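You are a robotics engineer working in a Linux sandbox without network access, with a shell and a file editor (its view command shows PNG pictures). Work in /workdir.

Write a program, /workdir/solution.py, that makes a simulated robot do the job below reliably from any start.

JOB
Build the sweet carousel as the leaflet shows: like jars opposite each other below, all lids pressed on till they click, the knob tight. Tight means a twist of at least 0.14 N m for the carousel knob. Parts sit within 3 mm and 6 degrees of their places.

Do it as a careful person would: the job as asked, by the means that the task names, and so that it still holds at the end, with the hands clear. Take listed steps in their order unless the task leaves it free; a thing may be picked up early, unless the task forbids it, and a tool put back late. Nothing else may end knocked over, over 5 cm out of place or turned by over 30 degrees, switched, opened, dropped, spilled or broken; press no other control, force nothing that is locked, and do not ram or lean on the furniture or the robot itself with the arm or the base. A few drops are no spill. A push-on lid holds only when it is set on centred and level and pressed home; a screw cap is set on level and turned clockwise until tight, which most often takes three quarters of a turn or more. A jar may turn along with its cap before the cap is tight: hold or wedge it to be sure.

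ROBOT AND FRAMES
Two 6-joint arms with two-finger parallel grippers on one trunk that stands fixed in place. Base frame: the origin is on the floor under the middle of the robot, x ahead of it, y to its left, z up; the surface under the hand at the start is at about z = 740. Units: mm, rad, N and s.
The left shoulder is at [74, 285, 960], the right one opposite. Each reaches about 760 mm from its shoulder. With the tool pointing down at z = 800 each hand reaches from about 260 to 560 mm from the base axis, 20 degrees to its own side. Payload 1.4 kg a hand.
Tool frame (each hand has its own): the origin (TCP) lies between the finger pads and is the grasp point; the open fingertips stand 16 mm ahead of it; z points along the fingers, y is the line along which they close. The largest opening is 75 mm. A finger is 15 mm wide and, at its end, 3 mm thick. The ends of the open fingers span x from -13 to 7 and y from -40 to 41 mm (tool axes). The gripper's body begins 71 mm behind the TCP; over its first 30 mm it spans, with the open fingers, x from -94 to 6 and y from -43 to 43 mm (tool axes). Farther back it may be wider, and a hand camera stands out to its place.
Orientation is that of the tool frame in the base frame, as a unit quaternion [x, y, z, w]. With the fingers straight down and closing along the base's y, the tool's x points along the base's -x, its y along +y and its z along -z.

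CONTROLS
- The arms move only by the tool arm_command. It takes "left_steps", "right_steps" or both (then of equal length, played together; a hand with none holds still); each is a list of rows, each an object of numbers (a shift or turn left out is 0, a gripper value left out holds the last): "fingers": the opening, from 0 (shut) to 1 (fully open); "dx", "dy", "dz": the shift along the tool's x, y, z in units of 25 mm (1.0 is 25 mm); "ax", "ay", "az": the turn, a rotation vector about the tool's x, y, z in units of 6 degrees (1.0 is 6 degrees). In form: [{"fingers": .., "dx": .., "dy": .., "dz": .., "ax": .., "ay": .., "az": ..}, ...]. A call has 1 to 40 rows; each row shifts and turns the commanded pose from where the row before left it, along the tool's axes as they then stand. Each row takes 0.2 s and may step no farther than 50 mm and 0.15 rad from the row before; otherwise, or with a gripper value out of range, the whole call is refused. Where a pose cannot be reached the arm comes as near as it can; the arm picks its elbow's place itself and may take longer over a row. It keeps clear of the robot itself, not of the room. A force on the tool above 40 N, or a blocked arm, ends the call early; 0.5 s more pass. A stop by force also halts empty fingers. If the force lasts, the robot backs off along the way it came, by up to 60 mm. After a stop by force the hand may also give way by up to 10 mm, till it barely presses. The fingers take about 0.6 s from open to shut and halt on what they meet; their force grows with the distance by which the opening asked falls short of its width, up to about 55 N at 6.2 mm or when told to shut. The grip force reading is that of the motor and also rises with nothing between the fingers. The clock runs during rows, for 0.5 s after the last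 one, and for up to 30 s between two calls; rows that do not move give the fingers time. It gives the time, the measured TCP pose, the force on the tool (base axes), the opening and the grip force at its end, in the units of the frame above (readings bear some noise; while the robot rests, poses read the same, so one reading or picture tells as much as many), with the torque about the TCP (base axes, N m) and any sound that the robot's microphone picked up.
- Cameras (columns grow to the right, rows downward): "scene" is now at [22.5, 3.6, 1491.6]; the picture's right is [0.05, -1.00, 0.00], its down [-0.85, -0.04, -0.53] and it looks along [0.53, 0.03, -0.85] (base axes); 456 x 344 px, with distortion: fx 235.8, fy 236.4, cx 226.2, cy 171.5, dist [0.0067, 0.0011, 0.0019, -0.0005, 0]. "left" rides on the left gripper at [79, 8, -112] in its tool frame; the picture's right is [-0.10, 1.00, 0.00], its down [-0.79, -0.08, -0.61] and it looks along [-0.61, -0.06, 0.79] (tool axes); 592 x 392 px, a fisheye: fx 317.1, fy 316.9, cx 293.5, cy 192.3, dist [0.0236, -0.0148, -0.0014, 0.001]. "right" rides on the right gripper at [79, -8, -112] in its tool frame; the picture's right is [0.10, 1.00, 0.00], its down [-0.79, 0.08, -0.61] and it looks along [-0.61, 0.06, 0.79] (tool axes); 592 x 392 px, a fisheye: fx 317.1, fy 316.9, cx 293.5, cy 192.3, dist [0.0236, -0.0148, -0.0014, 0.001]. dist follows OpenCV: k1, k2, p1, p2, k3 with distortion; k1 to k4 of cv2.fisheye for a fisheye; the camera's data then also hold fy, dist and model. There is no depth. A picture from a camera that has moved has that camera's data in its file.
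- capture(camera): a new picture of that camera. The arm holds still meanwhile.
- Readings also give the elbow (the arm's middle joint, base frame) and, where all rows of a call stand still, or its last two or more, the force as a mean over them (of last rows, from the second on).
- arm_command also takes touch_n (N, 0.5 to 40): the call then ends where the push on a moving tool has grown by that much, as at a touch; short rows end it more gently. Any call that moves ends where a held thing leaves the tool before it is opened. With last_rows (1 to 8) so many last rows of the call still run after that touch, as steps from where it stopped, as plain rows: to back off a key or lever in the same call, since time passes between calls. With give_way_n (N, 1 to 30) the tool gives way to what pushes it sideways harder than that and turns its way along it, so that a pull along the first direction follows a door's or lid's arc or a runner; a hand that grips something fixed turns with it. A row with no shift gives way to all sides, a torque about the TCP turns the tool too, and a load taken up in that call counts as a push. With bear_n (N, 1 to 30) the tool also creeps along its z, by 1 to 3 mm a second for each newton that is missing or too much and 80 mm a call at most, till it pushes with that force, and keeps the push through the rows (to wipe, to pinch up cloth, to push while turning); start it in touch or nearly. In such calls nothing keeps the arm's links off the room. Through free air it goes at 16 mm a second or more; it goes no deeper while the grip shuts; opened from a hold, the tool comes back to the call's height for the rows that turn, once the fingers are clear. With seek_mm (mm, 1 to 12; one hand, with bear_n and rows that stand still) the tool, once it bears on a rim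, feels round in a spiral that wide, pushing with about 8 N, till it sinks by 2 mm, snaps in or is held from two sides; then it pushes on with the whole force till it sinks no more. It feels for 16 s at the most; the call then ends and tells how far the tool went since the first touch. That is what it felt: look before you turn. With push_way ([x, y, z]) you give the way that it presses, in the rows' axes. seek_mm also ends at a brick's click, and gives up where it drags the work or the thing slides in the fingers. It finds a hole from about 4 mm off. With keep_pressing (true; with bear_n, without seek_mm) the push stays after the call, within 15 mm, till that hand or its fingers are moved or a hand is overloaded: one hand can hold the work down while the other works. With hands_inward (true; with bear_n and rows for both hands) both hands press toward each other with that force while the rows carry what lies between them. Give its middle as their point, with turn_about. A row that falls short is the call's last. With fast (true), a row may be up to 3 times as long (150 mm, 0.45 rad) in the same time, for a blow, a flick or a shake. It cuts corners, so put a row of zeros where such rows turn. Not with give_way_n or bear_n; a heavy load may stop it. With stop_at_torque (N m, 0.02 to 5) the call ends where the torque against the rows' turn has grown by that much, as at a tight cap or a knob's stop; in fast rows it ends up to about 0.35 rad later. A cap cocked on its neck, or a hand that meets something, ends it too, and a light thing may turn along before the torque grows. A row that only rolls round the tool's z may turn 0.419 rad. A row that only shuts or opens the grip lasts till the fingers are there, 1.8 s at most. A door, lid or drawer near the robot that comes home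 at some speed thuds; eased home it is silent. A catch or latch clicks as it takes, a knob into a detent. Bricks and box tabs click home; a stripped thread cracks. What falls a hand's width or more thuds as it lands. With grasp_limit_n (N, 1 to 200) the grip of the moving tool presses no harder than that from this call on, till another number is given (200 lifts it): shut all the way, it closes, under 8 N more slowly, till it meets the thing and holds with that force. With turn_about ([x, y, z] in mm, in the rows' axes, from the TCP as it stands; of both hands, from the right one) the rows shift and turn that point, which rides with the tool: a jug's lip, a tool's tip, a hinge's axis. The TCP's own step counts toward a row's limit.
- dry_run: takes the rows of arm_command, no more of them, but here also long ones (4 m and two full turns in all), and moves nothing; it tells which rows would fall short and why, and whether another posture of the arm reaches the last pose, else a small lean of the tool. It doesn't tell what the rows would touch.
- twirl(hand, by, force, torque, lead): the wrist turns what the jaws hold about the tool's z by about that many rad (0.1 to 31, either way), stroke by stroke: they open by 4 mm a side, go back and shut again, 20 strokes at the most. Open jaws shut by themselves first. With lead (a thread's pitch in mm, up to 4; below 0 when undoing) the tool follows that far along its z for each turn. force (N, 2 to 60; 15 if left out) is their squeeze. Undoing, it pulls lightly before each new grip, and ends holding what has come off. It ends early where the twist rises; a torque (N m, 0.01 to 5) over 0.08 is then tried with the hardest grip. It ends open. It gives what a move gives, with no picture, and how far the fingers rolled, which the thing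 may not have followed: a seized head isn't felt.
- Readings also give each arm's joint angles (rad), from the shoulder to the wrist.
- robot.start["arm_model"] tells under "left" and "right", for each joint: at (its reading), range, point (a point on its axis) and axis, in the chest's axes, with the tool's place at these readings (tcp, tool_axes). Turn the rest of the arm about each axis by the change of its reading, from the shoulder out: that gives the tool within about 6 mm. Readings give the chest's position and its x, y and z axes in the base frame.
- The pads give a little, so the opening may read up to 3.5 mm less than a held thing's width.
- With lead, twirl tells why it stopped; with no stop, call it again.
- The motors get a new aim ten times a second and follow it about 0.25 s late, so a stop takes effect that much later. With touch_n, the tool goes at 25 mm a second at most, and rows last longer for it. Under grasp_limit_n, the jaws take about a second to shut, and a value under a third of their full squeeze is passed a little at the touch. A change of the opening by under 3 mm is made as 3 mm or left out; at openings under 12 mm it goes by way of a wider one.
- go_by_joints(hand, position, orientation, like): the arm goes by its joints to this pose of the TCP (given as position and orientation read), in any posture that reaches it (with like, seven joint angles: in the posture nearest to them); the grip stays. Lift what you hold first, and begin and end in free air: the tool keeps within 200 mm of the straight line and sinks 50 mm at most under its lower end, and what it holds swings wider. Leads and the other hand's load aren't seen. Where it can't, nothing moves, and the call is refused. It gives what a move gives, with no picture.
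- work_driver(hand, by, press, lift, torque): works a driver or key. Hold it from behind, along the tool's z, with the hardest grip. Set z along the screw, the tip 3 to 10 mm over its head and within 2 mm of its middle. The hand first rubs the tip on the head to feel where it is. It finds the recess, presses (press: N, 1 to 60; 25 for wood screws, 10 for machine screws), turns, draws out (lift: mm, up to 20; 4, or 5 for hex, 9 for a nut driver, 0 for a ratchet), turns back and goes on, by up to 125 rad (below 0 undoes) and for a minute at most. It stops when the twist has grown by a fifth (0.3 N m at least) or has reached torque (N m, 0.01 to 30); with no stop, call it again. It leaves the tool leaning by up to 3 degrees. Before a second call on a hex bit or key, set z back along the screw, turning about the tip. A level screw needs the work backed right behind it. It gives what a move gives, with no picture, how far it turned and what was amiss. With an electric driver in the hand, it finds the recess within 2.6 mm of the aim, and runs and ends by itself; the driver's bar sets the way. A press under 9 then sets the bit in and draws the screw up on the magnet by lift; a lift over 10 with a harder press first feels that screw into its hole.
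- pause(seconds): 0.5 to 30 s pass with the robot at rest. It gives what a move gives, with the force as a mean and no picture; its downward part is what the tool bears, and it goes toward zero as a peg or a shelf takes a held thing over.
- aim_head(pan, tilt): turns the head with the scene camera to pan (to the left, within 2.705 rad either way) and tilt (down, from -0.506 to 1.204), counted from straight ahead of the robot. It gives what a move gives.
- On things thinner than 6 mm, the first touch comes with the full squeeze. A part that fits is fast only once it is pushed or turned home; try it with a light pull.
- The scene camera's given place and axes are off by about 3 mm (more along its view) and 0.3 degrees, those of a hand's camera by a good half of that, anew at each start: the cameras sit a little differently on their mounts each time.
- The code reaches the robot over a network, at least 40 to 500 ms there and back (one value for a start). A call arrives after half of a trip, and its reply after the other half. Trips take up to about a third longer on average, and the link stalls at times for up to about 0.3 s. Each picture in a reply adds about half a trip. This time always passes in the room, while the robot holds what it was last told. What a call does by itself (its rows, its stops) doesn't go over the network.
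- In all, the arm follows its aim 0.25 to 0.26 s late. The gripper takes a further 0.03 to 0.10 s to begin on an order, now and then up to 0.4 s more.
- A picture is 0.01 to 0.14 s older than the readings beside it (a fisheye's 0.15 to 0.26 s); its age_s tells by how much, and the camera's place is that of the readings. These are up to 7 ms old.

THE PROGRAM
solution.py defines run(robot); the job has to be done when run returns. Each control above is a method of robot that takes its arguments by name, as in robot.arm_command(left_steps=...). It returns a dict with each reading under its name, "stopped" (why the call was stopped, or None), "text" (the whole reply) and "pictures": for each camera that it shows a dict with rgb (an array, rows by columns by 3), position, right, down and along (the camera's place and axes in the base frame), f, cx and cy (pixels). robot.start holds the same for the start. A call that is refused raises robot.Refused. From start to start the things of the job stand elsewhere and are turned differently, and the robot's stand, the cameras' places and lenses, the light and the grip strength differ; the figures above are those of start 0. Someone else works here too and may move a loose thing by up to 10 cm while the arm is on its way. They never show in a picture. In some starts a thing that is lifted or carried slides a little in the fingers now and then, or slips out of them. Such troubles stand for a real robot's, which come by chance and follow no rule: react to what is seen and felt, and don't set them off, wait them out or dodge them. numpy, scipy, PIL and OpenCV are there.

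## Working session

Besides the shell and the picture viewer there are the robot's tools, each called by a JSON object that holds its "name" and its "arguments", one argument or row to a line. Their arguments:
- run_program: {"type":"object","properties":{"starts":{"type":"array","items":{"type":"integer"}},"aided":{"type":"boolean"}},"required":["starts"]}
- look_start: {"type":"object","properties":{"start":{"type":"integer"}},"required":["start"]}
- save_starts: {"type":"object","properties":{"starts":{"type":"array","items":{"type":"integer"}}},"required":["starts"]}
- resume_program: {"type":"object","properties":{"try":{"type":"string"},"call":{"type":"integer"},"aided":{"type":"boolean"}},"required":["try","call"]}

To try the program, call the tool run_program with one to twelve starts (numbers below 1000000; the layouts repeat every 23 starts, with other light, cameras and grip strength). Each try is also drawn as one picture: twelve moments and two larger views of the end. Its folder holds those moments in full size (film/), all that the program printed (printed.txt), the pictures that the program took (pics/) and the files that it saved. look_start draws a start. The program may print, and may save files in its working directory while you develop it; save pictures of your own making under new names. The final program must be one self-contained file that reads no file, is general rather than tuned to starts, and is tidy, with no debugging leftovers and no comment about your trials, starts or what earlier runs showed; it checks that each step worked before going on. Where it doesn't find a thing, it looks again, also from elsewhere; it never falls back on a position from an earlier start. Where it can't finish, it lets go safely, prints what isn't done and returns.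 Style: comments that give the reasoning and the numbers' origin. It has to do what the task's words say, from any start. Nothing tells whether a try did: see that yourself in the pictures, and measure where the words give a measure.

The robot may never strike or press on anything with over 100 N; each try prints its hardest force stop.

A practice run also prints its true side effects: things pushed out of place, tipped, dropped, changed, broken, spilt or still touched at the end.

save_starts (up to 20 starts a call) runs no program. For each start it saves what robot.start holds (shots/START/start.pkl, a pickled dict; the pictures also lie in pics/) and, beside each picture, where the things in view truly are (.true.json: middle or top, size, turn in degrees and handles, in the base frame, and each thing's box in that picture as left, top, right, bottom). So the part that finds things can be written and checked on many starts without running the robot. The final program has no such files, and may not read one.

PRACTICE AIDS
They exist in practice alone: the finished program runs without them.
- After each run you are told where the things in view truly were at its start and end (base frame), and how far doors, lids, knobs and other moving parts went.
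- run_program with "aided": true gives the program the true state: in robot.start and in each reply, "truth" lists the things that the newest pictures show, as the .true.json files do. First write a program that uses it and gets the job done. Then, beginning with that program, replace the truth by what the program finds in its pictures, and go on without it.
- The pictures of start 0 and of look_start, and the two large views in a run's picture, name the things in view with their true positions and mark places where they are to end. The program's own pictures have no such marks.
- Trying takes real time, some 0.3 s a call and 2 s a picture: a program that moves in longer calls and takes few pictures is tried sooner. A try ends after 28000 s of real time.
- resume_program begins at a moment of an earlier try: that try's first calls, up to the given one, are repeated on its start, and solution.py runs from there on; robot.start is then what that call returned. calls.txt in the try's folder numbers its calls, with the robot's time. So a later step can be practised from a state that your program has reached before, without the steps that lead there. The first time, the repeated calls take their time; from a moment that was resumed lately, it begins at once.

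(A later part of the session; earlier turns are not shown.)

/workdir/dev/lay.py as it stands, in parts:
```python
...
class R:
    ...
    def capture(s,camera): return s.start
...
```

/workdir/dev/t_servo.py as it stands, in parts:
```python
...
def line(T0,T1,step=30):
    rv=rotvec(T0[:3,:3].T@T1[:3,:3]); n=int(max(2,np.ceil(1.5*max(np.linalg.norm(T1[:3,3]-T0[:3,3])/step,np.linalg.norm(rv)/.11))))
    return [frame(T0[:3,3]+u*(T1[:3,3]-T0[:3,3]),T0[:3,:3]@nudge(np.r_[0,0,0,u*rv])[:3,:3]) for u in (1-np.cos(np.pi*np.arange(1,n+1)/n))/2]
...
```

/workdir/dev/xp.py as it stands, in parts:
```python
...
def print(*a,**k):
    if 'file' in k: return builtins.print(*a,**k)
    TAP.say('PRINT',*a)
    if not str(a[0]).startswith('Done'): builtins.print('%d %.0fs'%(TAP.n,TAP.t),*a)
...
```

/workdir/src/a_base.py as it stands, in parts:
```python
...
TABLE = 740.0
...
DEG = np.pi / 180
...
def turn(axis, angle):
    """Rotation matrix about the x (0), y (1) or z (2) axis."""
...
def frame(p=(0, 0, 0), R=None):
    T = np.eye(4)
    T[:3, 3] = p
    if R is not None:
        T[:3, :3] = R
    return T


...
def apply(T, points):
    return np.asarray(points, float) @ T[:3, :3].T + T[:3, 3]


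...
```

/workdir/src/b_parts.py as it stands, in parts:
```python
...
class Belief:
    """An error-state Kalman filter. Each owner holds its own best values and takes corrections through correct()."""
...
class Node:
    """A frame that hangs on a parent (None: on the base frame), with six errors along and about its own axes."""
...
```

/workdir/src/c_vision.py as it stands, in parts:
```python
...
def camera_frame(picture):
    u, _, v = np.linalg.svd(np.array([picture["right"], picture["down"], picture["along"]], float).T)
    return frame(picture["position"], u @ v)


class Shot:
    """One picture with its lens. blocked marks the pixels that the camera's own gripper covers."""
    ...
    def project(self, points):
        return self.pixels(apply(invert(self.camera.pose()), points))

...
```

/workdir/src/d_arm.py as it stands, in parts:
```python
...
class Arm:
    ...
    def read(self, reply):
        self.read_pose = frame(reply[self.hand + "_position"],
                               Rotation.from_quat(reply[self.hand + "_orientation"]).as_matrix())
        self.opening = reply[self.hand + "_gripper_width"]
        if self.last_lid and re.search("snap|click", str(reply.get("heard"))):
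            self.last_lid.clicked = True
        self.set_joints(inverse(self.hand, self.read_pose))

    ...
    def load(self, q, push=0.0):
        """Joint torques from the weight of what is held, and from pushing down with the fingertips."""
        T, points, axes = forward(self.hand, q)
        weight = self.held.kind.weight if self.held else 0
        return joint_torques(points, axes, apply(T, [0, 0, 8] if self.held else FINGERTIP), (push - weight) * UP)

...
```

View /workdir/v/a.png

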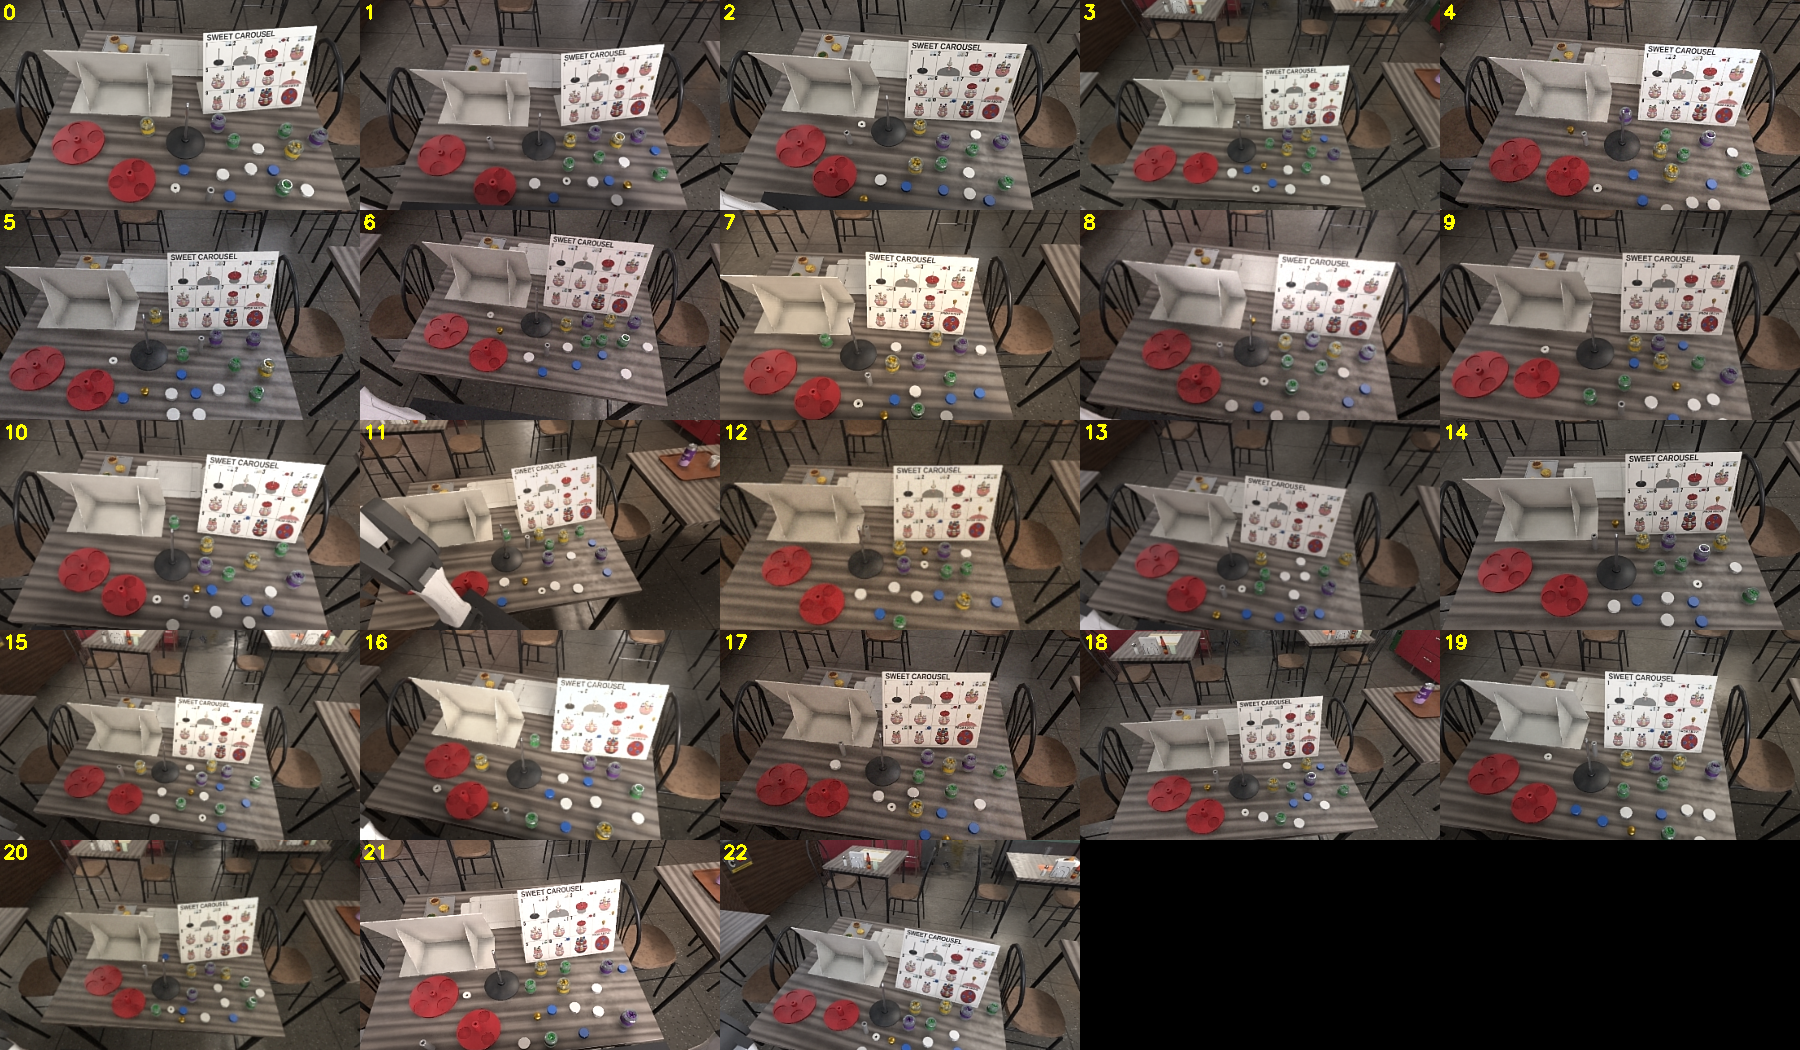

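```bash
cd /workdir; python - <<'E'
import cv2,pickle,numpy as np
S=pickle.load(open('dev/scenes.pkl','rb'))
out=[]
for k,(x0,y0) in ((14,(100,40)),(0,(85,35))):
    im=S[k]['rgb'][y0:y0+110,x0:x0+290,::-1].copy(); im=cv2.resize(im,None,fx=6,fy=6,interpolation=cv2.INTER_CUBIC)
    for x in range(x0//10*10+10,x0+290,10):
        X=int((x-x0+.5)*6); cv2.line(im,(X,0),(X,8),(0,255,255),1); 
        if x%20==0: cv2.putText(im,str(x),(X-12,22),0,.45,(0,255,255),1)
    for y in range(y0//10*10+10,y0+110,10):
        Y=int((y-y0+.5)*6); cv2.line(im,(0,Y),(8,Y),(0,255,255),1); cv2.putText(im,str(y),(10,Y+4),0,.45,(0,255,255),1)
    out.append(im)
cv2.imwrite('v/a.png',cv2.vconcat(out))
E
```

```text
(no output)
```

View /workdir/v/a.png

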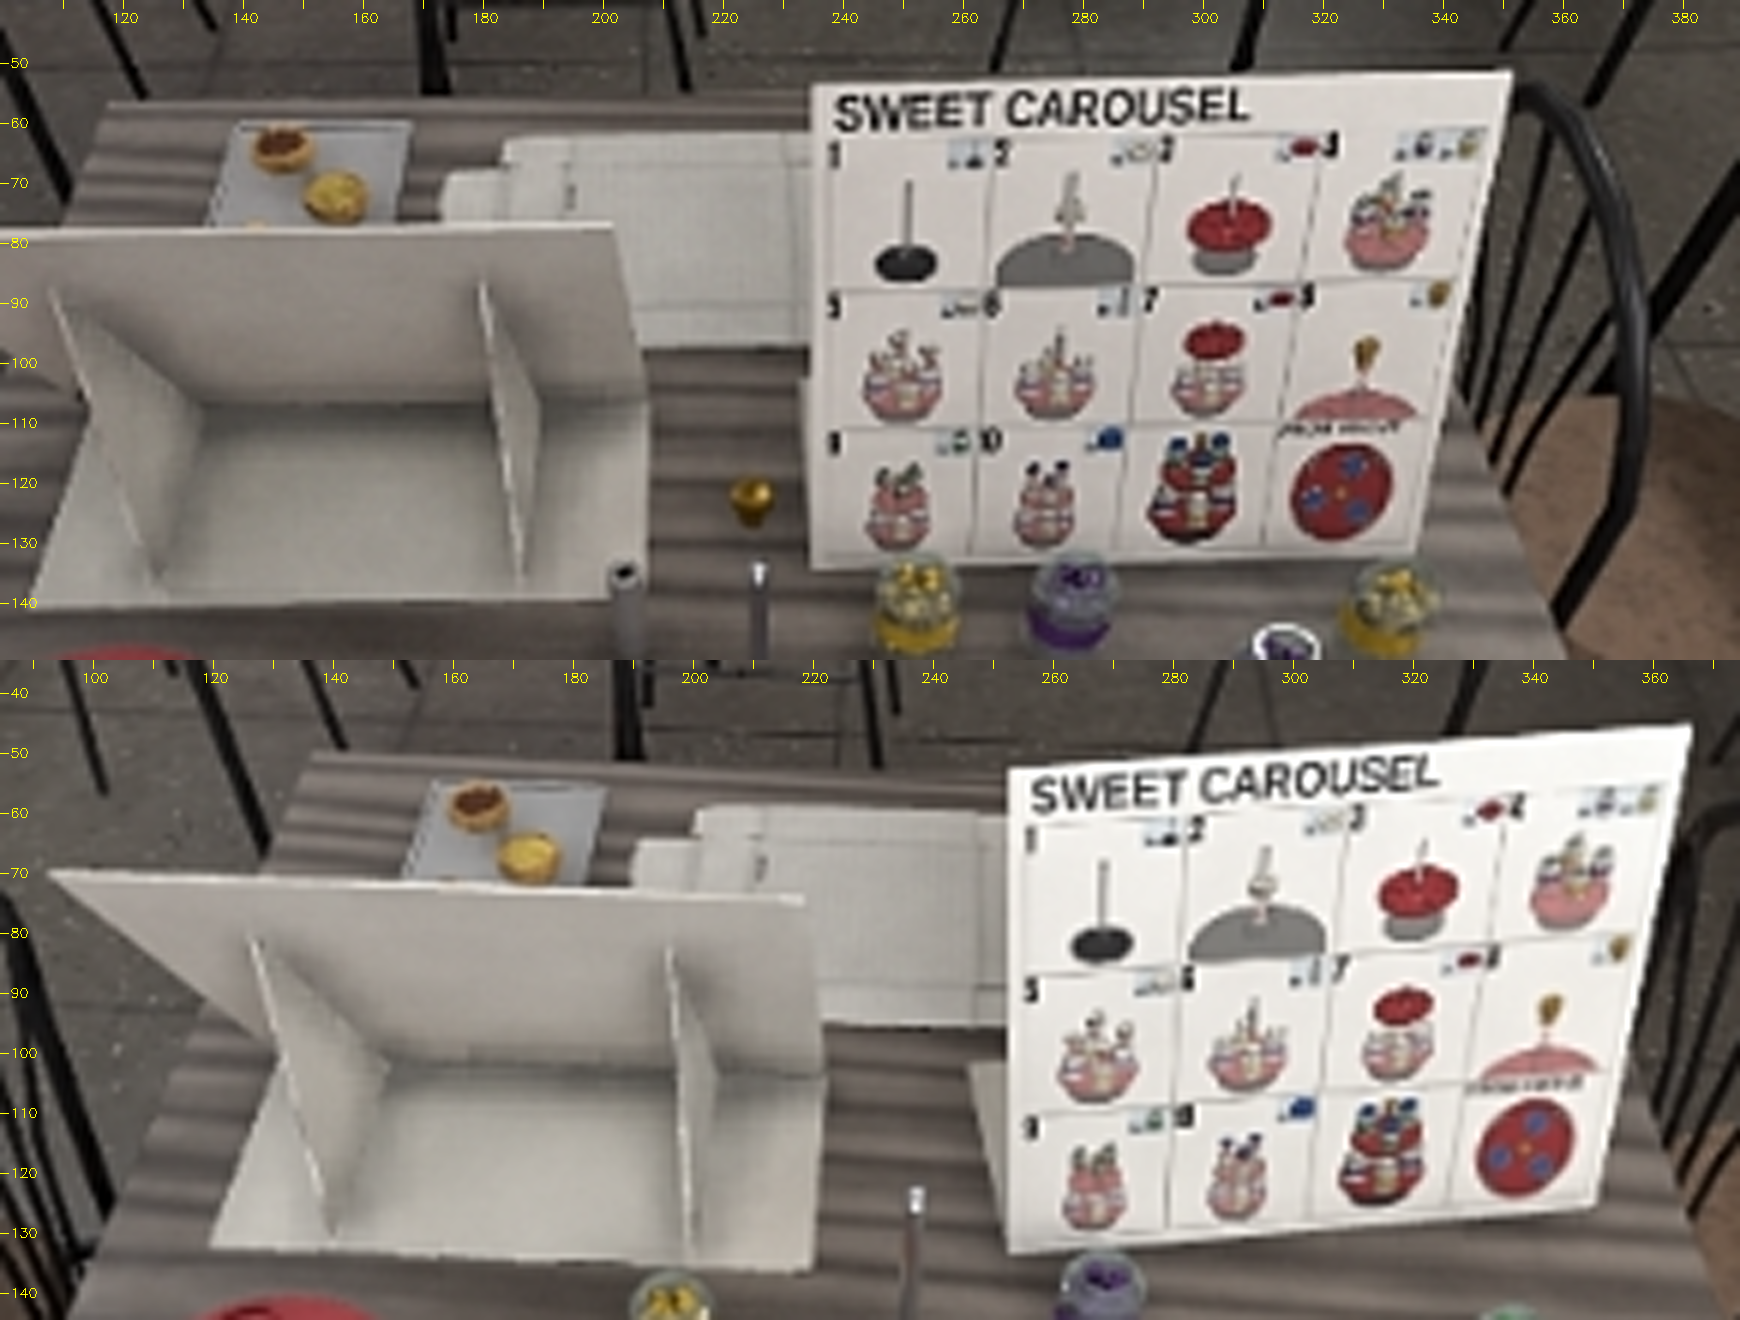

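```bash
cd /workdir; cat > dev/easel.py <<'E'
import pickle,glob,sys
exec(''.join(open(f).read() for f in sorted(glob.glob('/workdir/src/*.py'))))
from scipy.optimize import least_squares
np.set_printoptions(suppress=True,precision=1,linewidth=200)
S=pickle.load(open('dev/scenes.pkl','rb')); B=Belief()
def shot(k): return Shot(S[k],Node(B,None,camera_frame(S[k]),np.zeros(6)))
def pt(n,s,d):
    W,X,H,D,r,rh,rx=d
    return dict(top=(X,s*W/2,H),hinge=(0,s*W/2,0),base=(D,s*W/2,0),rt=(X*rh/H,s*r,rh),rb=(rx,s*r,2),rh=(0,s*r,2))[n]
O=[(0,(85,35-110),0,[('top',-1,48,872),('top',1,805,900),('hinge',1,826,1078),('base',1,813,1272),('base',-1,211,1247),('rt',-1,252,937),('rb',-1,335,1235),('rh',-1,388,1065),('rt',1,669,948),('rb',1,691,1255),('rh',1,715,1072)]),
(0,(85,35-110),1,[('top',1,1008,769),('top',-1,1692,724),('hinge',-1,1596,1203),('hinge',1,1008,1254),('base',1,970,1063)]),
(14,(100,40),0,[('top',1,612,223),('hinge',1,650,402),('base',-1,28,605),('rt',-1,52,286),('rb',-1,157,590),('rt',1,481,280),('rb',1,521,585)]),
(14,(100,40),1,[('top',1,812,85),('top',-1,1512,70),('hinge',-1,1412,556),('hinge',1,812,569),('base',1,801,379)])]
sh={k:shot(k) for k in (0,14)}
def res(x):
    r=[]
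    for i,(k,o,_,P) in enumerate(O):
        p=x[7+3*i:10+3*i]; T=frame([p[0],p[1],TABLE],turn(2,p[2]*DEG))
        r+=list((sh[k].project(apply(T,[pt(n,s,x[:7]) for n,s,_,_ in P]))-(np.array([q[2:] for q in P])/6-.5+o)).ravel())
    return r
f=least_squares(res,[370,100,270,170,110,200,160,800,300,180,680,-300,0,800,300,180,680,-300,0]); print(f.x,np.std(f.fun),abs(f.fun).max())
E
python dev/easel.py
```

```text
[ 420.4  148.7  262.3  189.   125.4  202.2  178.1  845.1  272.7  180.1  712.8 -280.9    9.2  849.3  277.1  180.3  685.3 -261.3    0.6] 0.28393561134624956 0.6199438130816759
```

```bash
cd /workdir; cp solution.py /tmp/sol_dev.py; sed -n 31,36p runs/039_start20/calls.txt | cut -c1-150; cat > solution.py <<'E'
import cv2
def run(robot):
    print(robot.start["left_position"], robot.start["left_force"])
    for c in ("left","scene"):
        cv2.imwrite(c+"_x.png", robot.capture(camera=c)["pictures"][c]["rgb"][...,::-1])
    r=robot.pause(seconds=2); print(r["left_position"], r["left_force"], r["left_moment"])
E
```

```text
31 108.7 s arm_command
32 109.0 s capture
33 112.9 s arm_command
34 114.7 s arm_command
35 116.5 s arm_command
36 121.1 s arm_command
```

{"name": "resume_program", "arguments": {
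  "try": "039_start20",
  "call": 33
}}

```text
start 20: the program ran to its end; ended at 117 s after 3 calls; force stops 0; side effects: none; picture: runs/040_start20/film.png
truly, at the start (base frame, mm): carousel foot middle [524.0, 93.0, 850.0], turned -92.0 degrees; nylon washer middle [399.0, 57.0, 744.0], turned 48.0 degrees; large carousel tier middle [555.0, 431.0, 755.0], turned -95.0 degrees; lemon drop jar middle [622.0, -36.0, 774.0], turned -107.0 degrees; grape drop jar middle [641.0, -137.0, 774.0], turned -92.0 degrees; lemon drop jar middle [612.0, -218.0, 774.0], turned -77.0 degrees; grape drop jar middle [470.0, -42.0, 774.0], turned 42.0 degrees; small carousel tier middle [425.0, 268.0, 770.0], turned -90.0 degrees; mint drop jar middle [382.0, 125.0, 768.0], turned -153.0 degrees; mint drop jar middle [562.0, -311.0, 768.0], turned 102.0 degrees; mint drop jar middle [445.0, -326.0, 768.0], turned -168.0 degrees; spindle sleeve middle [603.0, 207.0, 777.0], turned -148.0 degrees; large jar lid middle [450.0, -204.0, 747.0], turned -139.0 degrees; large jar lid middle [365.0, -106.0, 747.0], turned -65.0 degrees; large jar lid middle [535.0, -176.0, 747.0], turned -13.0 degrees; large jar lid middle [516.0, -387.0, 747.0], turned -103.0 degrees
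truly, at the end (base frame, mm): carousel foot middle [524.0, 93.0, 850.0], turned -92.0 degrees; nylon washer middle [399.0, 57.0, 744.0], turned 48.0 degrees; large carousel tier middle [555.0, 431.0, 755.0], turned -95.0 degrees; lemon drop jar middle [622.0, -36.0, 774.0], turned -107.0 degrees; grape drop jar middle [641.0, -137.0, 774.0], turned -92.0 degrees; lemon drop jar middle [612.0, -218.0, 774.0], turned -77.0 degrees; grape drop jar middle [470.0, -42.0, 774.0], turned 42.0 degrees; small carousel tier middle [425.0, 268.0, 770.0], turned -90.0 degrees; mint drop jar middle [382.0, 125.0, 768.0], turned -153.0 degrees; mint drop jar middle [562.0, -311.0, 768.0], turned 102.0 degrees; mint drop jar middle [445.0, -326.0, 768.0], turned -168.0 degrees; spindle sleeve middle [603.0, 207.0, 777.0], turned -148.0 degrees; large jar lid middle [450.0, -204.0, 747.0], turned -139.0 degrees; large jar lid middle [365.0, -106.0, 747.0], turned -65.0 degrees; large jar lid middle [535.0, -176.0, 747.0], turned -13.0 degrees; large jar lid middle [516.0, -387.0, 747.0], turned -103.0 degrees
[750.3, 105.9, 840.7] [0.5, -0.7, 7.4]
[726.5, 112.5, 781.8] [-15.7, 4.4, 1.5] [-0.01, -0.08, 0.03]
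```

```bash
cd /workdir; ls; wc -l src/*.py; cat build.sh; cat src/a_base.py
```

```text
__pycache__
build.sh
crop2.py
crops.py
dev
lay.py
mont.py
pics
runs
shots
solution.py
src
start0
stats.py
tr.sh
up.py
v
   169 src/a_base.py
   239 src/b_parts.py
   205 src/c_vision.py
   277 src/d_arm.py
   272 src/e_world.py
   199 src/f_plan.py
   365 src/g_hands.py
   421 src/h_job.py
  2147 total
#!/bin/bash
# build.sh [tail]: joins the modules; with a tail, the development harness is added
cd /workdir; cat src/*.py > solution.py
if [ -n "$1" ]; then cat dev/tap.py dev/xp.py dev/$1.py >> solution.py; fi
python -m py_compile solution.py && wc -l solution.py
"""Builds the sweet carousel in the order of its leaflet.

The arms' readings are several millimetres and degrees off, while the holes leave well under a millimetre of play.
So one Kalman filter holds the errors of both arms and all cameras together with the pose of every part, and each
picture refines it through the parts' edges. Every step is planned from that filter and checked in a new picture.
Units are mm, rad and N; a pose is a 4x4 matrix in the base frame.
"""
import itertools
import re
from collections import namedtuple
from contextlib import contextmanager, suppress
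from functools import partial

import cv2
import numpy as np
from scipy.spatial import ConvexHull
from scipy.spatial.transform import Rotation

TABLE = 740.0
UP = np.array([0.0, 0.0, 1.0])
DEG = np.pi / 180


class Trouble(Exception):
    """A step did not work; the text says what was seen or felt."""


# ---------------------------------------------------------------- geometry

def turn(axis, angle):
    """Rotation matrix about the x (0), y (1) or z (2) axis."""
    c, s = np.cos(angle), np.sin(angle)
    i, j = (axis + 1) % 3, (axis + 2) % 3
    R = np.eye(3)
    R[i, i], R[i, j], R[j, i], R[j, j] = c, -s, s, c
    return R


def frame(p=(0, 0, 0), R=None):
    T = np.eye(4)
    T[:3, 3] = p
    if R is not None:
        T[:3, :3] = R
    return T


def invert(T):
    return frame(-T[:3, 3] @ T[:3, :3], T[:3, :3].T)


def apply(T, points):
    return np.asarray(points, float) @ T[:3, :3].T + T[:3, 3]


def nudge(step):
    """The pose change for three shifts followed by a rotation vector."""
    return frame(step[:3], cv2.Rodrigues(np.array(step[3:], float))[0])


def rotvec(R):
    return Rotation.from_matrix(R).as_rotvec()


def adjoint(T):
    """Takes a small motion in the axes of T to the same motion about the base origin."""
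    A = np.zeros((6, 6))
    A[:3, :3] = A[3:, 3:] = T[:3, :3]
    A[:3, 3:] = np.cross(T[:3, 3], T[:3, :3].T).T
    return A


def shifted(T, by):
    return frame(T[:3, 3] + by, T[:3, :3])


def level(T):
    """T turned by the least angle that stands its z axis upright."""
    axis = np.cross(T[:3, 2], UP)
    return frame(T[:3, 3], nudge(np.r_[0, 0, 0, unit(axis) * tilt(T)])[:3, :3] @ T[:3, :3])


def tilt(T):
    return np.arccos(np.clip(T[2, 2], -1, 1))


def unit(v):
    return v / (np.linalg.norm(v, axis=-1, keepdims=True) + 1e-12)


def ray(angle):
    """Level unit vectors at these bearings."""
    return np.stack([np.cos(angle), np.sin(angle), np.zeros_like(angle, dtype=float)], -1)


def bearing(v):
    return np.arctan2(v[..., 1], v[..., 0])


def apart(a, b):
    return np.hypot(a[..., 0] - b[..., 0], a[..., 1] - b[..., 1])


def wrap(angle, period=2 * np.pi):
    return (angle + period / 2) % period - period / 2


def cheapest(options):
    """Of tuples that begin with a cost, the one with the least."""
    return min(options, key=lambda option: option[0])


def attitude(heading, lean):
    """Tool axes with the fingers closing level, tipped from straight down by lean toward the bearing heading."""
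    return turn(2, heading) @ turn(1, np.pi - lean)


# ---------------------------------------------------------------- kinematics
# The link lengths and joint ranges are those of robot.start["arm_model"]; the left arm mirrors the right one.

SIDE = {"left": -1, "right": 1}
UPPER_ARM, FOREARM, ELBOW_OFFSET, WRIST = 263.9, 244.7, 60.0, 71.8
FLANGE_TO_TCP = np.array([43.9, 0.0, 168.5])
Q_LOW = np.array([-2.58, -1.535, 0.035, -1.535, 0.035, -2.059])
Q_HIGH = np.array([3.02, 2.059, 3.054, 1.535, 3.106, 2.059])
# The front left top corner of the plate that carries the arms, measured in pictures and with dry runs.
PLATE = np.array([155.0, 445.0, 850.0])


def shoulder(hand):
    return np.array([60.0, -300.0 * SIDE[hand], 960.0])


def forward(hand, q):
    """The tool pose, and a point on each joint's axis with the direction of that axis."""
    m = SIDE[hand]
    R1 = turn(2, m * q[0])
    R2, R3, R4 = (R1 @ turn(1, a) for a in np.cumsum(q[1:4]))
    R5 = R4 @ turn(0, m * (q[4] - np.pi / 2))
    R6 = R5 @ turn(2, m * q[5])
    points = np.cumsum([shoulder(hand), 20.2 * R1[:, 0], UPPER_ARM * R2[:, 2],
                        R3 @ [-ELBOW_OFFSET, 0, FOREARM], WRIST * R4[:, 2], np.zeros(3)], 0)
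    axes = np.array([m * UP, R1[:, 1], R1[:, 1], R1[:, 1], m * R4[:, 0], m * R5[:, 2]])
    return frame(points[5] + R6 @ FLANGE_TO_TCP, R6), points, axes


def inverse(hand, T):
    """Joint angles with the elbow up; beyond the arm's length they give the stretched arm."""
    m = SIDE[hand]
    w = apply(T, -FLANGE_TO_TCP) - shoulder(hand)
    A = turn(2, -bearing(w)) @ T[:3, :3]
    pitch = np.arctan2(A[0, 2], A[2, 2]) % (2 * np.pi)
    r = np.hypot(w[0], w[1]) - 20.2 - WRIST * np.sin(pitch)
    z = w[2] - WRIST * np.cos(pitch)
    a, b = UPPER_ARM, np.hypot(ELBOW_OFFSET, FOREARM)
    bend = np.arccos(np.clip((r * r + z * z - a * a - b * b) / (2 * a * b), -1, 1))
    q2 = np.arctan2(r, z) - np.arctan2(b * np.sin(bend), a + b * np.cos(bend))
    q3 = bend + np.arctan2(ELBOW_OFFSET, FOREARM)
    return np.array([m * bearing(w), q2, q3, pitch - q2 - q3,
                     np.pi / 2 - m * np.arcsin(np.clip(A[1, 2], -1, 1)), m * np.arctan2(A[1, 0], A[1, 1])])


def joint_motions(points, axes):
    """How each joint moves the tool, as a motion about the base origin."""
    return np.vstack([np.cross(points, axes).T, axes.T])


def joint_torques(points, axes, at, force):
    """Torques (N m) that a force at a point puts on the joints."""
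    return (np.cross(at - points, force) * axes).sum(1) / 1000
```

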